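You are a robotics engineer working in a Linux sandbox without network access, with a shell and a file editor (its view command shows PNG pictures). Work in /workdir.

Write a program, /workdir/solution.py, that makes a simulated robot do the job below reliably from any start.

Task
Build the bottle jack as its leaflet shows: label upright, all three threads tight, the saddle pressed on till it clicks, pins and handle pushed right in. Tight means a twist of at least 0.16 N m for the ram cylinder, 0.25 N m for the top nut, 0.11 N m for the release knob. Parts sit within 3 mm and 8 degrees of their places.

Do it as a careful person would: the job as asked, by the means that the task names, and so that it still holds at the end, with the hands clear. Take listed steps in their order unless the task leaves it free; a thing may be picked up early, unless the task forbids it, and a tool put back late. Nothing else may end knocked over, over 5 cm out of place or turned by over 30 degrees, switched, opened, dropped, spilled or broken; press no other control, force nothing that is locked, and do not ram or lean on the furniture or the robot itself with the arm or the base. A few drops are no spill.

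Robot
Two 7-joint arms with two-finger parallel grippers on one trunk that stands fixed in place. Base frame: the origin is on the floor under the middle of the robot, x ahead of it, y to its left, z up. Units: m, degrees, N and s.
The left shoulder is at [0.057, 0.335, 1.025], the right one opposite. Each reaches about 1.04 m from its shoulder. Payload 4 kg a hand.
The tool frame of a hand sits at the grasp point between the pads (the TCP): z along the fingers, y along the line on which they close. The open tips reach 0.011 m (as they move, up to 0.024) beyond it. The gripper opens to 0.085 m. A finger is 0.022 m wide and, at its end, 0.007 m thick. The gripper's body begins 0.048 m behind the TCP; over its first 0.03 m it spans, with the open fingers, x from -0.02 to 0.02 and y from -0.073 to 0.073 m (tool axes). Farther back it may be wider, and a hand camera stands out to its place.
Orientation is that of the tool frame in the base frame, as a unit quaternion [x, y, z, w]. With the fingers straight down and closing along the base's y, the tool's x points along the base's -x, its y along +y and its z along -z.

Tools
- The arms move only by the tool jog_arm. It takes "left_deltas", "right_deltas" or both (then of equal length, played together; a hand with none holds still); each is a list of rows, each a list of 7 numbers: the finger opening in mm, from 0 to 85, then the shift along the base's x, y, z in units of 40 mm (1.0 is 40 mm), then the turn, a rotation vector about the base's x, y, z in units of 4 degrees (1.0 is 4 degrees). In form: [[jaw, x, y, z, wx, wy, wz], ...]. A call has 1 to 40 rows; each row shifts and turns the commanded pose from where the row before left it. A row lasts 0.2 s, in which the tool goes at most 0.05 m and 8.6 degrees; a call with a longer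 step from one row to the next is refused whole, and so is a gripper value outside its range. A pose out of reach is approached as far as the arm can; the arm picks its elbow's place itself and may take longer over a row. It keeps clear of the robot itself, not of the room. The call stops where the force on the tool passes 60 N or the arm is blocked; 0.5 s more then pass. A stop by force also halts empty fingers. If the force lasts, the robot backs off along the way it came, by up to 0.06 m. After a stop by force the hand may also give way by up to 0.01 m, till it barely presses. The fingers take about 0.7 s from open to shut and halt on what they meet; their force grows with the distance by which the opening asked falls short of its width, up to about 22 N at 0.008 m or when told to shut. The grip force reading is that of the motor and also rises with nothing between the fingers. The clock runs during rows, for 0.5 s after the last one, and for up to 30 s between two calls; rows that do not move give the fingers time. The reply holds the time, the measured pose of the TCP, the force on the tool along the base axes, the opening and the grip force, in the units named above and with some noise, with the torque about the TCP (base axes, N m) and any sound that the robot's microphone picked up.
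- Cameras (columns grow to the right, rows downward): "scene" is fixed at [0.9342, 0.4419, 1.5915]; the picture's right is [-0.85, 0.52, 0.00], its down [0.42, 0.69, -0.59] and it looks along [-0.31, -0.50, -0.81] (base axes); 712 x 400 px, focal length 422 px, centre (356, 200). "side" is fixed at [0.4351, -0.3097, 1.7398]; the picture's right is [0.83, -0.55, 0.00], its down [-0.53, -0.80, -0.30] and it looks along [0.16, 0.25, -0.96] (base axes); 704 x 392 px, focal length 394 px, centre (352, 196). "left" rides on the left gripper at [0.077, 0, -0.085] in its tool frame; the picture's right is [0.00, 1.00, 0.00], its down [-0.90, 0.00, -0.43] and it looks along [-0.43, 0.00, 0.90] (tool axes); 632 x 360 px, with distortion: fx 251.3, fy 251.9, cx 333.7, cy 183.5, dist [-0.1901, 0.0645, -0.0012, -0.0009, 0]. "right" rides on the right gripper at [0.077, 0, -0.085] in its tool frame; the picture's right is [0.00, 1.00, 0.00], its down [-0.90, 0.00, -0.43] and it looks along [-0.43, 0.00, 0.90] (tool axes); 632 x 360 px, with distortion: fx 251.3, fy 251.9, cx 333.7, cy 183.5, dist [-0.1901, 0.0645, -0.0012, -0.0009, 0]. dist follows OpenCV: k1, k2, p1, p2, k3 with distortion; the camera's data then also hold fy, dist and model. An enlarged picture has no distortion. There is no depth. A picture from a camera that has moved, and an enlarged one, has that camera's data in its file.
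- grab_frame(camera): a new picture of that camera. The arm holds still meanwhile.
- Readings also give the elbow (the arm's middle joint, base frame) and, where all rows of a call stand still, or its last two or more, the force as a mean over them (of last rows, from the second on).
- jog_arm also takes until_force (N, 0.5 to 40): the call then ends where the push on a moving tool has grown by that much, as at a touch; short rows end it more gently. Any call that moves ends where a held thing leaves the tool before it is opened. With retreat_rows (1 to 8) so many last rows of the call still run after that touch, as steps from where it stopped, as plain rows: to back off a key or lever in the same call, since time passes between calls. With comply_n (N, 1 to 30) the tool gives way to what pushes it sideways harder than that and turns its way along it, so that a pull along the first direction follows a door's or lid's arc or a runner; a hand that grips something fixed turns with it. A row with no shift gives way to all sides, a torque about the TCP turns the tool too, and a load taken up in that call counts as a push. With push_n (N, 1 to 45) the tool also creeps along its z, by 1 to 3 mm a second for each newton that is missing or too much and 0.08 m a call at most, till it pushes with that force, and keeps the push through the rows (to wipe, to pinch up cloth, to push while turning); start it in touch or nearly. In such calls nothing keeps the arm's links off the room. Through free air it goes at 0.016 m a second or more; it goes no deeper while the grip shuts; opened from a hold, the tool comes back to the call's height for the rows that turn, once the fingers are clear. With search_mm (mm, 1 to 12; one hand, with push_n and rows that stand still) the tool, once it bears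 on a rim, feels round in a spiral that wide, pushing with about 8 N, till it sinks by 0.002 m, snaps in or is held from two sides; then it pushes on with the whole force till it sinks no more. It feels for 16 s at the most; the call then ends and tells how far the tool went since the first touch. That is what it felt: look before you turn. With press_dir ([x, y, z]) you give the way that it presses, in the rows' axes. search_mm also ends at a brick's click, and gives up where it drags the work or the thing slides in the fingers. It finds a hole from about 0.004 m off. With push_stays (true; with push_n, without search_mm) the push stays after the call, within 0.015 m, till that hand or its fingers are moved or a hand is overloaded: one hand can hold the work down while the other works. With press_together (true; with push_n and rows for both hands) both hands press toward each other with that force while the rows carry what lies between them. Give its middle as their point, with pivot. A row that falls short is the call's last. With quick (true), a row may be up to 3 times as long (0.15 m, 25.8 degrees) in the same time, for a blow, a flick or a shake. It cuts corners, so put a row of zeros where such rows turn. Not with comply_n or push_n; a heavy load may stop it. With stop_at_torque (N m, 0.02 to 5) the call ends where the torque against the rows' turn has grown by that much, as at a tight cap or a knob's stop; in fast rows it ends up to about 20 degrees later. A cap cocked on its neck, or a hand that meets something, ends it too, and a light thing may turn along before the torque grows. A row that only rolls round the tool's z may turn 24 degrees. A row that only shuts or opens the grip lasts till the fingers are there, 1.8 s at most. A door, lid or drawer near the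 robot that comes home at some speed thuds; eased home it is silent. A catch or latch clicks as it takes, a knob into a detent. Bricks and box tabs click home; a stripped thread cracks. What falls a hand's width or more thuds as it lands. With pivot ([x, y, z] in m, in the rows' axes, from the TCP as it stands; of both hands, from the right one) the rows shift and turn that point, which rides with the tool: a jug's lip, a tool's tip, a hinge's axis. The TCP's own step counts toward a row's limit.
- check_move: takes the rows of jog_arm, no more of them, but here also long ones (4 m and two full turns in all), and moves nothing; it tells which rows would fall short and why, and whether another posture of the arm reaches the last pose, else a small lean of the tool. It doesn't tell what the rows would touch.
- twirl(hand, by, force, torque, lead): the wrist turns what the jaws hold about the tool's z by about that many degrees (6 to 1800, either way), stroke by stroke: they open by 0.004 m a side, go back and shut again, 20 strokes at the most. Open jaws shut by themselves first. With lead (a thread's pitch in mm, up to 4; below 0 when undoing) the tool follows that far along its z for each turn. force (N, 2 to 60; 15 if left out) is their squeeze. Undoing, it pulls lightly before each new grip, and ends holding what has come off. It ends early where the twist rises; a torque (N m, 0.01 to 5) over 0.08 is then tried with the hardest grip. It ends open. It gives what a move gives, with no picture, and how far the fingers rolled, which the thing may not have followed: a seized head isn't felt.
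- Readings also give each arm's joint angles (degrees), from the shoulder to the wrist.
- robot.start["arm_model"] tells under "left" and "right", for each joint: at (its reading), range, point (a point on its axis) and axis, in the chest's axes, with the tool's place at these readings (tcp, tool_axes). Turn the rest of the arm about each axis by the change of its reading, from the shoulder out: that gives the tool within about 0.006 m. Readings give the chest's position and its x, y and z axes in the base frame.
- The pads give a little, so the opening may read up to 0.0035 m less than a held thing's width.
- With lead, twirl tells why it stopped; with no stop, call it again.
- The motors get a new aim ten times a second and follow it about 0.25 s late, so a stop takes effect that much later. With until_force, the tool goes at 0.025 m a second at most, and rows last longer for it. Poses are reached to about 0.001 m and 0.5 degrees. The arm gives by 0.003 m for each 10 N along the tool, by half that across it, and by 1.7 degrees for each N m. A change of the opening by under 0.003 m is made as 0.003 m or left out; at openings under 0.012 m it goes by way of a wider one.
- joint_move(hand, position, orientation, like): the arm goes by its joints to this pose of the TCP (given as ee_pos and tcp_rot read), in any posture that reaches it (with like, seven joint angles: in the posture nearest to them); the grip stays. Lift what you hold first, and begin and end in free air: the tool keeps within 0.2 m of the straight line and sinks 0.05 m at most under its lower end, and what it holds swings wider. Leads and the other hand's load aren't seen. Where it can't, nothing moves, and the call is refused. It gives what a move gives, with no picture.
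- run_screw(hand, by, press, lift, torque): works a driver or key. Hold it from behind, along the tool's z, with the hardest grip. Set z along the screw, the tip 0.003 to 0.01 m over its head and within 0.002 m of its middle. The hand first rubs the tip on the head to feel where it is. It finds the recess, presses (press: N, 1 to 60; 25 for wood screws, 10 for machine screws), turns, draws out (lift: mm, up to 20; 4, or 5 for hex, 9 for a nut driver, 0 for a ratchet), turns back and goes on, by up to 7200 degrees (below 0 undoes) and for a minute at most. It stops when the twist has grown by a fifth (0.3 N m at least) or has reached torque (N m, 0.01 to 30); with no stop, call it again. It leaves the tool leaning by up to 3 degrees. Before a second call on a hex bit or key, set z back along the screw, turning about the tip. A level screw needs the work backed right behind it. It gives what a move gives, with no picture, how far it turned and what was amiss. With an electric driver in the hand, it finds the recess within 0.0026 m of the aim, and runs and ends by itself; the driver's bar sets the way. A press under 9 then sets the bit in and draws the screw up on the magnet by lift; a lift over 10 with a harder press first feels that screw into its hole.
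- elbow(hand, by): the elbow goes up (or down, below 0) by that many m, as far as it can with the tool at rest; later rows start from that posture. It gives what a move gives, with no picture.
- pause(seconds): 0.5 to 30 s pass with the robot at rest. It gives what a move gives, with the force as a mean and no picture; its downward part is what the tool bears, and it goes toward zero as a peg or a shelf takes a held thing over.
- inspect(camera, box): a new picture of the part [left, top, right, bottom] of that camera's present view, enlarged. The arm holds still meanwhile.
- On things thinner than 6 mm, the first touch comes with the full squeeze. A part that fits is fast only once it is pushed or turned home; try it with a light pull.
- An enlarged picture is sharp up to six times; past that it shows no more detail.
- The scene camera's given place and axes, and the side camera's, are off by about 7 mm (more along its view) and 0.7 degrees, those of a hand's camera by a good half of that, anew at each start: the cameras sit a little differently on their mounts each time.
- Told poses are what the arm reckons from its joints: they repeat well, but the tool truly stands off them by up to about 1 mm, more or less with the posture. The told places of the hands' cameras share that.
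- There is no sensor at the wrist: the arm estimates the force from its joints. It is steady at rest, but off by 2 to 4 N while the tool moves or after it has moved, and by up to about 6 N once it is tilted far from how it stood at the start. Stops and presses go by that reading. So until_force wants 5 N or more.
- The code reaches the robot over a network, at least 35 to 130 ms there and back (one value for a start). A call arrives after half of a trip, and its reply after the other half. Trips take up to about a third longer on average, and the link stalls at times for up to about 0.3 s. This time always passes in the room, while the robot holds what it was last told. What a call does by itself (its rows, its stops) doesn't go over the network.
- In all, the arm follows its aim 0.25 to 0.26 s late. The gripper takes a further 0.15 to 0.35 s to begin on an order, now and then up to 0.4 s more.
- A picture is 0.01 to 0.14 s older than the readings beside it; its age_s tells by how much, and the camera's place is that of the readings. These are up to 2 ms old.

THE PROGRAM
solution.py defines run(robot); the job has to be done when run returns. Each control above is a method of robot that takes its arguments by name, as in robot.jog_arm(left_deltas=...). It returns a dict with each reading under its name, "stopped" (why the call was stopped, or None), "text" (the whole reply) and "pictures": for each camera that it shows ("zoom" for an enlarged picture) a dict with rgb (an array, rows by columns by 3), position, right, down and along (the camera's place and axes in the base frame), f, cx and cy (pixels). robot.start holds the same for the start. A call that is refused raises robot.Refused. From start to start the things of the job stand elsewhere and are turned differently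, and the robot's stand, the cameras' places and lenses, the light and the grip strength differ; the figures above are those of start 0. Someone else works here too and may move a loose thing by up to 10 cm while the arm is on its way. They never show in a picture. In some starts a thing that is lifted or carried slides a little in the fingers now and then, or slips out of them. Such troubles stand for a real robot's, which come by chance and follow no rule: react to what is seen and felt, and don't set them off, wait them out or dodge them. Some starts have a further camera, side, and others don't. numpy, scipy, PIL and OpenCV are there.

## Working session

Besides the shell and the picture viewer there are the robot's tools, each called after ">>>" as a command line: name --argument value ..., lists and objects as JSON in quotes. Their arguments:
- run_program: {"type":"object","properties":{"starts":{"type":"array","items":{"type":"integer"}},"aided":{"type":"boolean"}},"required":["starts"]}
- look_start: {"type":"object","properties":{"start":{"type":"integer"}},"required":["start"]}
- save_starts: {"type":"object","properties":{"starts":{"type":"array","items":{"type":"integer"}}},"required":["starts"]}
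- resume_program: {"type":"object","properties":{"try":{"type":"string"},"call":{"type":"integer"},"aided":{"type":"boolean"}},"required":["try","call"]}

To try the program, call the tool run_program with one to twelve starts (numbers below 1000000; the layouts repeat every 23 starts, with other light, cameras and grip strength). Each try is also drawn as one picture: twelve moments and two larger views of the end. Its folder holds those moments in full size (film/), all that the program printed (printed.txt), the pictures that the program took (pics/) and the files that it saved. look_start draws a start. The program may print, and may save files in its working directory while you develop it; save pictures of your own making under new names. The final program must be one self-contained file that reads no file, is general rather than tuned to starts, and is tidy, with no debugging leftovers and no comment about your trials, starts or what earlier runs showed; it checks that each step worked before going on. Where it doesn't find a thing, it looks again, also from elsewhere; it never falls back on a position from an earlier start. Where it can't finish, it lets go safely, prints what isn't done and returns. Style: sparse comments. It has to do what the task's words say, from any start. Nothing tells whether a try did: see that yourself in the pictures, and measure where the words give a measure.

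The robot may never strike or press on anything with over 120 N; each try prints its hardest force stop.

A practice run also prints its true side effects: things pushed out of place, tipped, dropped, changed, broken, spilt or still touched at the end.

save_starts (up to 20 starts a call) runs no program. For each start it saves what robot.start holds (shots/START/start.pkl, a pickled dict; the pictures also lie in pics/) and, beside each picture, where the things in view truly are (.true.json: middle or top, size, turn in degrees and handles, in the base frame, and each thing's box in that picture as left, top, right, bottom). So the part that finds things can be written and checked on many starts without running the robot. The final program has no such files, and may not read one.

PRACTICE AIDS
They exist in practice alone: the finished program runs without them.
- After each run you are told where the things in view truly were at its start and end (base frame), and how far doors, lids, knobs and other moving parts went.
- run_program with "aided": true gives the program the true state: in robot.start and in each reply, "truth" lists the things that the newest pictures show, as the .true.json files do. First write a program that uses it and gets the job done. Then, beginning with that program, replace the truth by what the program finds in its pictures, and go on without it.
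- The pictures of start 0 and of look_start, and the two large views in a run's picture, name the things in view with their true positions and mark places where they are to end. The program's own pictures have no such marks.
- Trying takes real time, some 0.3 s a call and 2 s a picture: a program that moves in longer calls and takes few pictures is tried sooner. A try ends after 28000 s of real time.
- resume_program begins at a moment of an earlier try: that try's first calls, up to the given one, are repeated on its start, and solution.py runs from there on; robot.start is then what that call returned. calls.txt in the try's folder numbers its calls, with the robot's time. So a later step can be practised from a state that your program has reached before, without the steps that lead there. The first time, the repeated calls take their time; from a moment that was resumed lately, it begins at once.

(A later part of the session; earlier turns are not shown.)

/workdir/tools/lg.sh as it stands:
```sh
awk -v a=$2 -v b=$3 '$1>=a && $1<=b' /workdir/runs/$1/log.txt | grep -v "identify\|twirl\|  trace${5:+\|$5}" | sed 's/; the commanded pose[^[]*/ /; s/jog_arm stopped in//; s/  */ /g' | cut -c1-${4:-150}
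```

```bash
cd /workdir && sh tools/lg.sh 067_start40 900 1090 190 "trace\|identify" | head -70
```

```text
 901 1652 load ram True s0.23/0.66x2 slid [-4.5 -0.2 0.8] [ 0.2 -7. -0.1] e[0.7 0.3 0.4] y28 t7
 902 1652 base s0.7/0.7x1 moved [1.2 0.6 0.3] yaw -0.1 e[ 0.2 0.7 -0. ] y-90 t0
 903 1652 place s0.43/0.43x1 [-0.3 -0.3 -0. ] [0. 0. 0.]
 905 1663 let go at [ 0. -0.7 3.4] F [ 1.7 4.8 -0.4]
 907 1668 finish
 908 1668 base s0.71/0.71x1 moved [ 0.1 -0.5 0. ] yaw -0.1 e[ 0.3 0.1 -0. ] y-90 t0
 909 1668 height ram 1.7 s0.7/0.7x3 e[-0.4 -0.6 2.3] y26 t0
 909 1668 INSTALL top nut
 909 1668 PLAN top nut to goal left tilt 15/15 w44 cost 1.3 0s
 914 1675 spot top nut s0.58/0.58x10 moved [-0.4 -0.3 0. ] e[0. 0.4 0. ] y-85 t0
 916 1680 squeeze [(0.0, 43.9, 26.3)] F [ 1.1 -0.7 -0.6] off [-0.3 0.4 -0.1]
 928 1702 load top nut True s0.56/0.59x14 slid [ 0.1 -0. -0. ] [ 0. -0.2 0. ] e[ 0.3 -0.6 0.8] y120 t0
 929 1702 base s0.7/0.7x1 moved [-0.5 -0.9 0.1] yaw -0.1 e[-0.1 -0.8 0.1] y-90 t0
 930 1702 place s0.7/0.7x1 [ 0.7 1.3 -0. ] [0. 0. 0.]
 931 1709 let go at [-0.1 0.8 4.7] F [-0.9 1.8 -2.1]
 933 1712 finish
 941 1731 base s0.74/0.74x1 moved [ 0.2 0.8 -0. ] yaw 0.1 e[-0. -0.1 -0. ] y-90 t0
 942 1731 base s0.71/0.71x1 moved [ 0.1 -0.1 0. ] yaw 0.1 e[ 0. -0.1 -0. ] y-90 t0
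 943 1731 height top nut 3.5 s0.58/0.6x3 e[-0.2 -0.4 -0.4] y120 t0
 951 1857 base s0.7/0.7x1 moved [-0.3 0.3 -0.1] yaw 0.1 e[-0.2 0.2 -0.1] y-90 t0
 952 1857 height top nut -0.9 s0.63/0.65x2 e[-0.4 0.1 -0.8] y68 t0
 952 1857 INSTALL wiper ring
 952 1857 PLAN wiper ring to goal left tilt 15/42 w4 cost 2.2 0s
 965 1890 spot wiper ring s0.85/0.85x1 moved [-0.4 -0.2 -0.1] e[-0.1 0.3 0.8] y-103 t27
 967 1894 squeeze [(0.0, 4.4, 21.9)] F [-0.4 0.4 -2.4] off [0.1 0.5 0.6]
 976 1911 load wiper ring True s0.65/0.65x1 slid [0.1 0. 0. ] [-0.1 -1.1 1. ] e[0. 0.1 0.8] y-92 t3
 977 1911 base s0.76/0.76x1 moved [0.1 0.5 0.1] yaw -0.0 e[-0.1 0.7 -0. ] y-90 t0
 978 1911 place s0.57/0.57x1 [0.1 0.3 0. ] [0. 0. 0.]
 986 1926 load wiper ring True s0.59/0.59x1 slid [-0.8 0.7 0.9] [-3. -0.9 -1.3] e[-0. 0.5 0.1] y-46 t5
 987 1929 row 11 (left hand): touch [] [[-1.1, 0.3, -2.6]]
 987 1929 let go at [-154.8 -0.4 -140.3] F [-1.1 0.3 -2.6]
 989 1933 PLAN wiper ring to stop [493.9 -5.5 740. ] left tilt 25/25 w4 cost 5.9 0s
 995 1944 spot wiper ring s0.69/0.69x1 moved [0.8 0. 0. ] e[0.7 0.5 0.1] y-46 t0
 997 1949 squeeze [(0.0, 4.0, 22.5)] F [-0.2 0.1 1.6] off [-0.9 1. 2.1]
1003 1955 load wiper ring True s0.64/0.64x1 slid [ 0.2 -0.1 -0.1] [ 0.2 -0.6 0.2] e[-0.2 0.4 0.1] y-44 t0
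1004 1958 let go at [-154.9 -1.3 -144.3] F [ 0.2 0.7 -0.6]
1006 1962 PLAN wiper ring to stop [493.9 -5.5 740. ] left tilt 25/25 w4 cost 5.9 0s
1008 1963 spot wiper ring s0.63/0.63x10 moved [ 1. -0.3 0. ] e[0.9 0.2 0.1] y-42 t0
1010 1972 squeeze [(0.0, 4.0, 12.5)] F [ 1.7 -1. 4. ] off [-0.5 0.6 2.3]
1016 1978 load wiper ring True s0.64/0.64x1 slid [ 0.1 -0. -0.1] [ 0.3 -0.7 0.3] e[-0.1 -0.5 0.4] y-41 t1
1017 1982 let go at [-155.2 -1.1 -144.8] F [-1.5 2.2 1.4]
1019 1985 PLAN wiper ring to stop [493.9 -5.5 740. ] left tilt 25/25 w4 cost 5.9 0s
1021 1986 spot wiper ring s0.66/0.66x1 moved [-0. -0.3 0. ] e[0.9 0.2 0.1] y-40 t0
1023 1991 squeeze [(0.0, 4.0, 21.6)] F [0.2 3.3 5.4] off [ 0.2 -0.2 2.7]
1029 1997 load wiper ring True s0.6/0.6x1 slid [ 0. -0. -0.] [ 0.3 -0.7 0.1] e[-0. 0.2 0.2] y-39 t0
1030 2000 let go at [-155.4 -0.4 -145. ] F [-1.9 1.9 -0.5]
1032 2004 PLAN wiper ring to stop [493.9 -5.5 740. ] left tilt 25/25 w4 cost 5.9 0s
1034 2005 spot wiper ring s0.72/0.72x1 moved [0.2 0.3 0. ] e[ 1. -0.1 0.1] y-39 t0
1036 2014 squeeze [(0.0, 4.0, 11.6)] F [0. 1.3 6.6] off [-0.2 0.2 2.5]
1042 2020 load wiper ring True s0.62/0.62x1 slid [ 0.3 -0. 0.1] [ 0.1 -0.8 0.4] e[-0.1 -0.4 0.2] y-39 t0
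1043 2023 let go at [-155.2 -0.9 -145.2] F [-1.3 0.8 2.6]
1045 2027 PLAN wiper ring to stop [493.9 -5.5 740. ] left tilt 25/25 w4 cost 5.9 0s
1047 2028 spot wiper ring s0.75/0.75x1 moved [0.3 0.1 0. ] e[ 0.1 -0.3 0.1] y-38 t0
1049 2037 squeeze [(0.0, 4.0, 12.7)] F [-0.1 3.5 6.1] off [-0.3 1. 2.6]
1055 2043 load wiper ring True s0.63/0.63x1 slid [ 0.2 -0.1 -0.2] [ 0.6 -0.7 0.4] e[-0. -0.4 0.2] y-38 t1
1056 2046 let go at [-154.8 -1. -144.9] F [-0.3 1. 0.6]
1058 2049 PLAN wiper ring to stop [493.9 -5.5 740. ] left tilt 25/25 w4 cost 5.9 0s
1060 2050 spot wiper ring s0.71/0.71x1 moved [0.1 0.5 0. ] e[ 1. -0. 0.1] y-38 t0
1062 2059 squeeze [(0.0, 4.0, 12.3)] F [0.5 2.7 5.8] off [-0.4 -0.3 2.2]
1068 2065 load wiper ring True s0.63/0.63x1 slid [ 0.4 -0. 0. ] [ 0.1 -0.8 0.5] e[-0.1 -0. -0.1] y-38 t1
1069 2069 let go at [-154.9 -0.4 -144.8] F [0.4 2.1 2.1]
1071 2072 PLAN wiper ring to stop [493.9 -5.5 740. ] left tilt 25/25 w4 cost 5.9 0s
1073 2073 spot wiper ring s0.72/0.72x1 moved [0. 0.9 0. ] e[-0.1 0.4 0.1] y-38 t0
1075 2078 squeeze [(0.0, 4.0, 21.8)] F [-1.3 3.4 5.6] off [ 0.3 -0.4 2.7]
1081 2084 load wiper ring True s0.62/0.62x1 slid [-0.1 -0.2 -0.8] [ 1.5 -1. 0. ] e[ 0.6 -0. -0.6] y-37 t4
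1082 2087 let go at [-155.4 -0.3 -145. ] F [-1.1 2.7 0.2]
1084 2090 !! wiper ring: the wiper ring did not get to its place
```

```bash
cd /workdir && ls && wc -l src/*.py && cat src/60_job.py
```

```text
__pycache__
exp
lib0.py
pics
runs
shots
solution.py
src
src_047
src_056
src_057
src_062
src_065
src_066
src_067
start0
tools
   329 src/00_head.py
    70 src/10_hand.py
    38 src/15_shapes.py
   244 src/20_vision.py
   280 src/30_arm.py
   212 src/40_parts.py
   287 src/45_bench.py
   184 src/50_plan.py
   455 src/60_job.py
   163 src/90_dev.py
  2262 total


# ---------------------------------------------------------------- the job

LOOKOUTS = [(0.50, 0.22, 1.17), (0.60, 0.21, 1.08), (0.44, 0.30, 1.10), (0.56, 0.30, 1.13)]
NUDGES = [(0, 0), (1, 0), (-1, 0), (0, 0), (0, 1), (0, -1), (2, 0), (-2, 0), (0, 2), (0, -2)]
Thread = namedtuple("Thread", "lead torque grips stroke")
THREADS = {"release knob": Thread(1.25, 0.19, (twists(25, 15), (28, 208)), 75),
           "ram cylinder": Thread(1.5, 0.28, (twists(31.8, 92), ROUND), 0),
           "top nut": Thread(1.5, 0.38, (twists(44, 13.5), range(0, 360, 60)), 0)}
Push = namedtuple("Push", "forces floor opening tilts sweep", defaults=(1.8, 0, (0, 15, -15, 30), 0))
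LEVEL_PUSH = Push((0, 10, 14), tilts=(45, 60, 75))
PUSHES = {"O-ring": Push((25, 35, 40), 6.5, 44, (0, 3, -3)), "wiper ring": Push((12, 20, 28), 1.8, 28, (0, 3, -3), 90),
          "saddle": Push((48, 48), -np.inf), "post pin": LEVEL_PUSH, "plunger pin": LEVEL_PUSH, "handle": LEVEL_PUSH}


class Job:
    def __init__(self, robot):
        self.arms = [Arm(robot, name) for name in ("left", "right")]
        self.arms[0].partner, self.arms[1].partner = self.arms[::-1]
        self.bench, self.surveys = Bench(), 0

    # ---- getting about

    def swing(self, arm, postures, T):
        *vias, q = find_route(arm, postures, self.bench.obstacles() + arm.partner.bulk(arm.partner.q))
        for via in vias:
            arm.swing(via)
        arm.swing(q, T)

    def park(self, arm):
        if np.abs(arm.q - arm.home).max() > 3:
            self.swing(arm, [arm.home], arm.park)

    def travel(self, arm, postures, T):
        self.park(arm.partner)
        self.swing(arm, postures, T)

    def approach(self, stance):
        arm, opening = stance.arm, stance.hold.width + stance.hold.gap
        if opening < arm.opening - 3:
            arm.grip(opening)
        self.travel(arm, stance.postures[:, 0], stance.tool @ mm(z=-BACK))
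        if abs(opening - arm.opening) > 3:
            arm.grip(opening)

    def close_in(self, arm, tool):
        arm.engaged = True
        legs = [(tool @ mm(z=-BACK + 10), 10), (tool @ mm(z=-7), 5), (tool, 2)]
        if not arm.glide(legs, 9) and apart(arm.T, tool)[0] > 2.5 * MM:
            raise Trouble(f"the {arm.name} hand met something on its way in")

    def let_go(self, arm):
        part, arm.load = arm.load, None
        part.T = arm.T @ arm.held
        arm.grip(arm.hold.width + arm.hold.gap * 0.7)
        self.withdraw(arm)

    def withdraw(self, arm):
        arm.glide([(arm.aim @ mm(z=-8), 3), (arm.aim @ mm(z=-BACK), 10)], None)
        arm.engaged = False

    def survey(self, due):
        """Looks over the table, from one place after another, till the base and the part that is due are found."""
        for _ in LOOKOUTS:
            x, y, z = LOOKOUTS[self.surveys % len(LOOKOUTS)]
            self.surveys += 1
            for arm in sorted(self.arms, key=lambda arm: arm.side * arm.T[1, 3]):
                T = upright((x, y * arm.side, z), X)
                self.swing(arm, arm.linkage.easiest(T), T)
                arm.grip(85)
            self.bench.survey(self.arms, due)
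            if self.bench.base.T is not None and due.T is not None:
                return
        raise Stuck(f"the {due.name if self.bench.base.T is not None else 'base'} is nowhere to be seen")

    # ---- carrying

    def starts(self, part):
        poses = [part.T] + [part.reversed()] * part.either_end
        solids, level = self.bench.obstacles(part), self.bench.level(part.centre)
        out = Z * 28 * MM
        if part.fitted:
            place = self.bench.base.T @ part.goal
            out = place[:3, 2] * (part.clear + HOVER) * MM - (part.centre - apply(place, part.shape.centre))
        leans = [turn(Y, a, part.middle) for a in ((0, 12, -12) if part.shape is LEVER else (0,))]
        return [Site(part, T, out, level, solids, lean=lean) for T in poses for lean in leans]

    def goals(self, part):
        place, solids = self.bench.base.T @ part.goal, self.bench.obstacles(part)
        return [Site(part, place @ mm(z=short), place[:3, 2] * (part.clear + HOVER - short) * MM, TABLE, solids, 1.5 * k,
                     pos(place @ mm(z=part.clear))) for k, short in enumerate(part.shorts)]

    def stops(self, part, grips=None, count=10, drop=0):
        solids, sites, level = self.bench.obstacles(part), [], TABLE - max(drop, 8 * part.soft) * MM
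        for (x, y), (k, (rest, span)) in product(self.bench.free_spots(part, count), enumerate(part.rests)):
            for yaw in range(0, span or (360 if len(part.spins) == 1 else 1), 30):
                T = shift(x, y, TABLE) @ turn(Z, yaw) @ rest
                if clearance(apply(T, part.shape.hull[::4]), solids, 0.02).min() > 0.015:
                    sites.append(Site(part, T, Z * 25 * MM, level, solids, 3 + 2 * bool(k), grips=grips))
        return sites

    def plan(self, part):
        starts, goals = self.starts(part), self.goals(part)
        move = first_move(starts, [], goals, self.arms)
        if not move or move.total > 7:
            move = first_move(starts, self.stops(part), goals, self.arms) or move
        move = move or first_move(starts, self.stops(part, drop=7), goals, self.arms)
        if not move:
            raise Trouble(f"there is no way to take the {part.name} to its place")
        return move

    def take(self, part, site, stance):
        """Picks the part up, unless a close look shows that the plan has to be made anew."""
        arm, hold = stance.arm, stance.hold
        self.approach(stance)
        part.T = site.T @ inv(site.lean)
        self.bench.spot(arm, part)
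        tool = part.T @ site.lean @ inv(site.T) @ stance.tool
        distance, turned = apart(tool, stance.tool)
        if distance > 7 * MM or turned > 7:
            return False
        try:
            self.close_in(arm, tool @ hold.dip)
            self.squeeze(arm, part, hold)
        except Trouble:
            part.grips.shun(hold)
            raise
        arm.held = shift(pos(inv(arm.T) @ tool) * (1, 0, 1)) @ inv(stance.tool) @ site.T
        arm.load, arm.hold = part, hold
        part.vanish()
        part.offered = True
        arm.glide([(shift(unit(site.out) * 5 * MM) @ tool, 1.5), (shift(site.out) @ tool, 6)], None)
        arm.engaged = False
        return True

    def squeeze(self, arm, part, hold):
        arm.grip(0)
        if not max(hold.width - 3.5, 1.5) < arm.opening < hold.width + 2.5:
            if arm.opening < 2 and not part.soft:
                part.misses.append(part.centre)
            arm.grip(hold.width + hold.gap)
            raise Trouble(f"the fingers did not close on the {part.name}")

    def present_grips(self, arm):
        hold = arm.hold._replace(T=inv(arm.held), spot=apply(inv(arm.held), Z * 0.017))
        return Grips([hold], arm.load.spins)

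    def set_down(self, arm, site, stance):
        part, wanted = arm.load, stance.tool @ arm.held
        self.travel(arm, stance.postures[:, -1], stance.look)
        self.bench.spot_load(arm, arm.shoot_load(Z * 15 * MM))
        wanted = shift(apply(site.T - wanted, part.shape.centre)) @ wanted
        tool = wanted @ inv(arm.held)
        arm.engaged = True
        arm.glide([(mm(z=15) @ tool, 6), (mm(z=5) @ tool, 3), (mm(z=-0.5) @ tool, 1.2)], 7)
        self.let_go(arm)
        part.T = wanted

    def set_aside(self, arm):
        """Puts the held part on a free spot of the table."""
        for count, drop in ((10, 0), (30, 4), (30, 12)):
            sites = self.stops(arm.load, self.present_grips(arm), count, drop)
            for site in sorted(sites, key=lambda site: site.toll + site.estimate(arm).min()):
                stance = site.best([arm])
                if stance.cost < np.inf:
                    return self.set_down(arm, site, stance)
        raise Trouble(f"there is no room to put the {arm.load.name} down")

    def insert(self, arm, site, stance):
        """Leads the held part into its place, with small shifts where it catches, and lets go of it."""
        part, bench = arm.load, self.bench
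        place = bench.base.T @ part.goal
        short = (inv(place) @ site.T)[2, 3] / MM
        spin = turn(Z, yaw_of(inv(place) @ stance.tool @ arm.held))
        unsure = turn(Z, 0 if part.shape is LEVER else yaw_of(inv(place) @ stance.tool @ MOUNT @ turn(Y, -90)))
        depth = 0 if part.shape is CYLINDER else short
        wall = apply(inv(arm.held), Z * tip_reach(4) * MM - X * 11 * MM)
        side = unit(wall * (1, 1, 0)) * MM
        cocked = shift(-1.2 * side) @ turn(np.cross(side, Z), 10, wall) if part.shape is WIPER else EYE
        self.travel(arm, stance.postures[:, -1], stance.look)
        for tries, nudge in enumerate(NUDGES):
            if not bench.spot_load(arm, arm.shoot_load(place[:3, 2] * 15 * MM)):
                return self.set_aside(arm)
            place = bench.spot_place(arm) @ mm(*(unsure[:2, :2] @ nudge * part.play))

            def tool(height):
                return place @ mm(z=height) @ spin @ cocked @ inv(arm.held)

            def remaining():
                return (inv(place) @ arm.T @ arm.held)[2, 3] / MM
            if gaps(hand_points(round(arm.opening), False), tool(short)[None], bench.obstacles(), MM)[0] < -2.5 * MM:
                return self.set_aside(arm)
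            heights = [(part.clear + HOVER - 3, 8), (part.entry + 3, 5), (part.entry - 5, 1.2), (depth + 5, 4), (depth, 1.2)]
            arm.engaged = True
            arm.glide([(tool(max(height, depth)), step) for height, step in heights], 7)
            if part.shape is WIPER:
                arm.move(shift((place @ spin)[:3, :3] @ side * 2.8) @ arm.aim, 1)
            on_ring = part.shape is TANK and 1.5 < remaining() < part.entry + 4
            if on_ring:
                arm.bear(-Z, 15, remaining() - 1)
            left = remaining()
            wrong_end = part.shape is CYLINDER and left < short / 2
            inside = not wrong_end and left < short + np.clip((part.entry - short) / 2, 2.5, 4) or on_ring and tries > 1
            if not inside and not wrong_end and left < part.entry - 1:
                inside = not arm.move(tool(left + 4), 1, 7)
            if inside:
                self.let_go(arm)
                part.T, part.fitted = place @ part.sag @ mm(z=min(left, part.drop)) @ spin, True
                return
            arm.glide([(tool(min(left + 5, part.clear)), 2), (tool(part.clear + HOVER), 6), (stance.look, 8)], None)
            arm.engaged = False
            if wrong_end:
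                arm.held, part.either_end = arm.held @ turn(Y, 180, CYLINDER.centre), False
                return self.set_aside(arm)
        raise Trouble(f"the {part.name} does not go in")

    def bring(self, part):
        for _ in range(8):
            if part.T is None:
                self.survey(part)
            if part.fitted:
                return
            self.carry(part, self.plan(part))
        raise Trouble(f"the {part.name} did not get to its place")

    def carry(self, part, move):
        if self.take(part, move.start, move.pick):
            put = self.set_down if move.end.target is None else self.insert
            put(move.pick.arm, move.end, move.place)

    # ---- working on a part that is in

    def stand_at(self, part, T, grips, sweep=0):
        """Takes a hand to the jack, ready to work on the part at T, and gives the arm and the tool's pose there."""
        before = self.bench.base.T
        stance = Site(part, T, np.zeros(3), TABLE, self.bench.obstacles(part), grips=grips, sweep=sweep).best(self.arms)
        if stance.cost == np.inf:
            raise Trouble(f"no hand can get at the {part.name}")
        self.approach(stance)
        self.bench.spot_base(stance.arm)
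        return stance.arm, self.bench.base.T @ inv(before) @ stance.tool

    def measure(self, part, arm, around):
        self.bench.spot_base(arm)
        height = self.bench.height(part, arm, around)
        return self.miss(part) if height is None else height

    def miss(self, part):
        part.vanish()
        raise Trouble(f"the {part.name} is not on the jack")

    def screw(self, part):
        thread, place = THREADS[part.name], self.bench.base.T @ part.goal
        spin = yaw_of(inv(place) @ part.T) if part.shape is NUT else 0
        arm, tool = self.stand_at(part, place @ mm(z=part.drop) @ turn(Z, spin), Grips(*thread.grips), thread.stroke)
        before = self.measure(part, arm, (0, part.drop, part.drop + 4))
        self.close_in(arm, tool)
        rolled, tight = 0, 0
        while tight < 2:
            if rolled > 2400:
                raise Trouble(f"the {part.name} does not get tight")
            if thread.stroke and rolled:
                arm.grip(thread.grips[0][0].width + 10)
                arm.move(shift(z=max(arm.T[2, 3] - tool[2, 3], -part.drop * MM)) @ tool)
            arm.order("twirl", None, hand=arm.name, by=thread.stroke or 720, force=15, torque=thread.torque, lead=thread.lead)
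            rolled += arm.rolled()
            tight = tight + 1 if "torque asked for" in arm.text else 0
            if "nothing" in arm.text:
                raise Trouble(f"the fingers missed the {part.name}")
        arm.grip(thread.grips[0][0].width + 10)
        self.withdraw(arm)
        arm.move(tool @ mm(z=-BACK))
        if self.measure(part, arm, (0, part.drop)) > max(2, before - part.drop / 2):
            raise Trouble(f"the {part.name} is not screwed down")

    def press(self, part, push, force):
        """Pushes the part down its axis with the fingertips and gives the arm and the height at which they stopped."""
        top, place = part.shape.at[:, 2].max() / MM, self.bench.base.T @ part.goal
        axis, above = place[:3, 2], max((inv(place) @ part.T)[2, 3] / MM, part.soft * part.shorts[0]) + 6
        line = part.T if part.shape is HANDLE else frame(pos(place), part.T[:3, 1], axis)
        start = shift(axis * above * MM - axis * (axis @ (pos(line) - pos(place)))) @ line
        arm, tool = self.stand_at(part, start, Grips(pokes(top, push.tilts, push.opening)), push.sweep)
        self.close_in(arm, tool)
        for over in (tool @ turn(Z, a) for a in sorted({0, push.sweep})):
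            arm.move(over)
            arm.move(shift(-axis * (above + 2.5) * MM) @ over, 1, 6)
            reached = above + axis @ (pos(arm.T) - pos(tool)) / MM
            if force and reached > push.floor:
                reached -= arm.bear(-axis, force, reached - push.floor)
            arm.move(over, 4)
        self.withdraw(arm)
        return arm, reached

    def click(self, part):
        push = PUSHES[part.name]
        for force in push.forces:
            arm, reached = self.press(part, push, force)
            if arm.clicked:
                break
        if min(reached, self.measure(part, arm, (0, 4))) > 2:
            self.refit(part, "did not click")

    def push_home(self, part):
        push = PUSHES.get(part.name, Push((0, 12, 20)))
        for force in push.forces:
            arm, reached = self.press(part, push, force)
            height = self.measure(part, arm, range(0, 17 if part.soft else 9, 4))
            if (height if push is LEVEL_PUSH else reached) < push.floor + 0.2:
                return
        self.refit(part, "does not go right in")

    def refit(self, part, fault):
        """Takes a part that sits badly out and puts it in anew."""
        self.carry(part, self.plan(part))
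        raise Trouble(f"the {part.name} {fault}")

    def behold(self, arm, part):
        """Looks at a standing part from the robot's side; gives the picture and how high the part stands."""
        heading = unit(X - 0.6 * arm.side * Y)
        T = upright(part.centre + 0.16 * (Z - heading), heading) @ turn(Y, -25)
        self.travel(arm, arm.linkage.easiest(T), T)
        arm.grip(85)
        height = self.measure(part, arm, (0, 4, 8))
        view = arm.shoot(apply(part.T, part.shape.hull))
        view.T = shift(pos(part.T) - pos(fit(part.shape, part.T, [view], lying(part, part.T), self.bench.solids(part)).T)) @ view.T
        return view, height, pos(part.T)

    def settle_tank(self, part):
        """Turns the label to the front and pushes the tank down on its O-ring."""
        for tries, force in enumerate((28, 28, 35, 42, 45)):
            views, heights, places = zip(*(self.behold(arm, part) for arm in self.arms))
            views[0].T = shift(places[1] - places[0]) @ views[0].T
            part.T, sure = label_pose(part.T, views, self.bench.solids(part))
            if part.T[2, 2] < 0:
                self.refit(part, "was upside down")
            off, high = yaw_of(inv(self.bench.base.T) @ part.T), np.mean(heights) > 1.2 + 0.3 * tries
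            if sure and abs(off) < 4 and not high:
                return
            by, firm = np.clip(off, -100, 100), high and abs(off) < 30
            arm, tool = self.stand_at(part, part.T, Grips(twists(55.6, 58 if firm else 86, 14)), int(by))
            self.close_in(arm, tool)
            arm.grip(0)
            arm.move(tool @ turn(Z, by))
            if firm:
                arm.bear(-Z, force)
            arm.grip(68)
            self.withdraw(arm)
            part.T = part.T @ turn(Z, -by)
        self.refit(part, "does not sit right")

    def finish(self, part):
        if part.name in THREADS:
            self.screw(part)
        elif part.shape is TANK:
            self.settle_tank(part)
        elif part.soft:
            self.push_home(part)
        else:
            arm = min(self.arms, key=lambda arm: norm(pos(arm.T) - part.centre))
            height = self.measure(part, arm, sorted({0, part.drop, *part.shorts, part.entry / 2}))
            if part.shape is SADDLE:
                self.click(part)
            elif height > 3.5 or part.name in PUSHES:
                self.push_home(part)

    # ---- the whole

    def beyond_reach(self, T):
        """By how much the jack's axis is too far away for a hand to stand upright over it."""
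        return min(norm((pos(T) - arm.linkage.shoulder)[:2]) for arm in self.arms) - 0.686

    def draw_base_in(self):
        bench, base = self.bench, self.bench.base
        others, hull = bench.obstacles(base), apply(base.T, BASE.hull[::2])
        ways = pos(bench.origin) - pos(base.T) + np.array(list(product(range(-40, 1, 4), range(-40, 41, 4), [0]))) * MM
        ways = [way for way in ways * (1, 1, 0) if apart(shift(way) @ base.T, bench.origin)[0] < 0.042]
        way = max(ways, key=lambda way: clearance(np.r_[hull + way, hull + way / 2], others, 0.012).min() - norm(way) / 8
                  - 5 * max(self.beyond_reach(shift(way) @ base.T) + 3 * MM, 0))
        holds = pinches(66, 12, mm(z=24), bites=(3, 5), sides=(0,), tilts=range(-30, 31, 15))
        arm, tool = self.stand_at(Part("base", BASE, [], None, EYE, 0, middle=(0, 0, 24)), base.T, Grips(holds))
        self.close_in(arm, tool)
        arm.grip(0)
        start = pos(arm.T)
        for _ in range(4):
            arm.move(shift((start + way - pos(arm.T)) * (1, 1, 0)) @ arm.aim, 3)
        bench.put(base, shift((pos(arm.T) - start) * (1, 1, 0)) @ base.T)
        arm.move(shift((pos(arm.T) - start) * (1, 1, 0)) @ tool, 3)
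        arm.grip(78)
        self.withdraw(arm)
        bench.spot_base(arm)

    def recover(self):
        """Frees the hands: puts down what they hold and backs them out of the work."""
        for arm in self.arms:
            if arm.load:
                if arm.engaged:
                    arm.move(mm(z=25) @ arm.aim, 4, 15)
                self.set_aside(arm)
            elif arm.engaged:
                if arm.jaw == 0 and arm.opening > 2:
                    arm.grip(arm.opening + 9)
                self.withdraw(arm)

    def install(self, part):
        for attempt in range(8):
            try:
                self.recover()
                if attempt or part.T is None:
                    self.survey(part)
                for _ in range(2):
                    if self.beyond_reach(self.bench.base.T) > 0 and not any(other.fitted for other in self.bench.parts):
                        self.draw_base_in()
                self.bring(part)
                return self.finish(part)
            except Trouble as trouble:
                print(f"{part.name}: {trouble}")
        raise Stuck(f"the {part.name} could not be fitted")

    def prepare(self):
        for arm in self.arms:
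            for height in (1120, 1160, 1200):
                arm.move(mm(z=height - arm.T[2, 3] / MM) @ arm.aim, 30)
                if arm.calibrate():
                    break

    def leave(self):
        """Lets go of everything and takes the hands away."""
        with suppress(Trouble):
            self.recover()
        for arm in self.arms:
            with suppress(Trouble):
                if arm.load:
                    arm.move(shift(z=TABLE - arm.T[2, 3]) @ arm.aim, 5, 7)
                    self.let_go(arm)
        for arm in self.arms:
            try:
                self.park(arm)
            except Trouble:
                arm.move(mm(z=100) @ arm.aim, 10, 15)

    def run(self):
        steps = list(self.bench.parts)
        try:
            self.prepare()
            while steps:
                self.install(steps[0])
                steps.pop(0)
        except (Stuck, Trouble) as reason:
            print(f"Stopped because {reason}. Not done:", ", ".join(part.name for part in steps))
        self.leave()


def run(robot):
    Job(robot).run()
```

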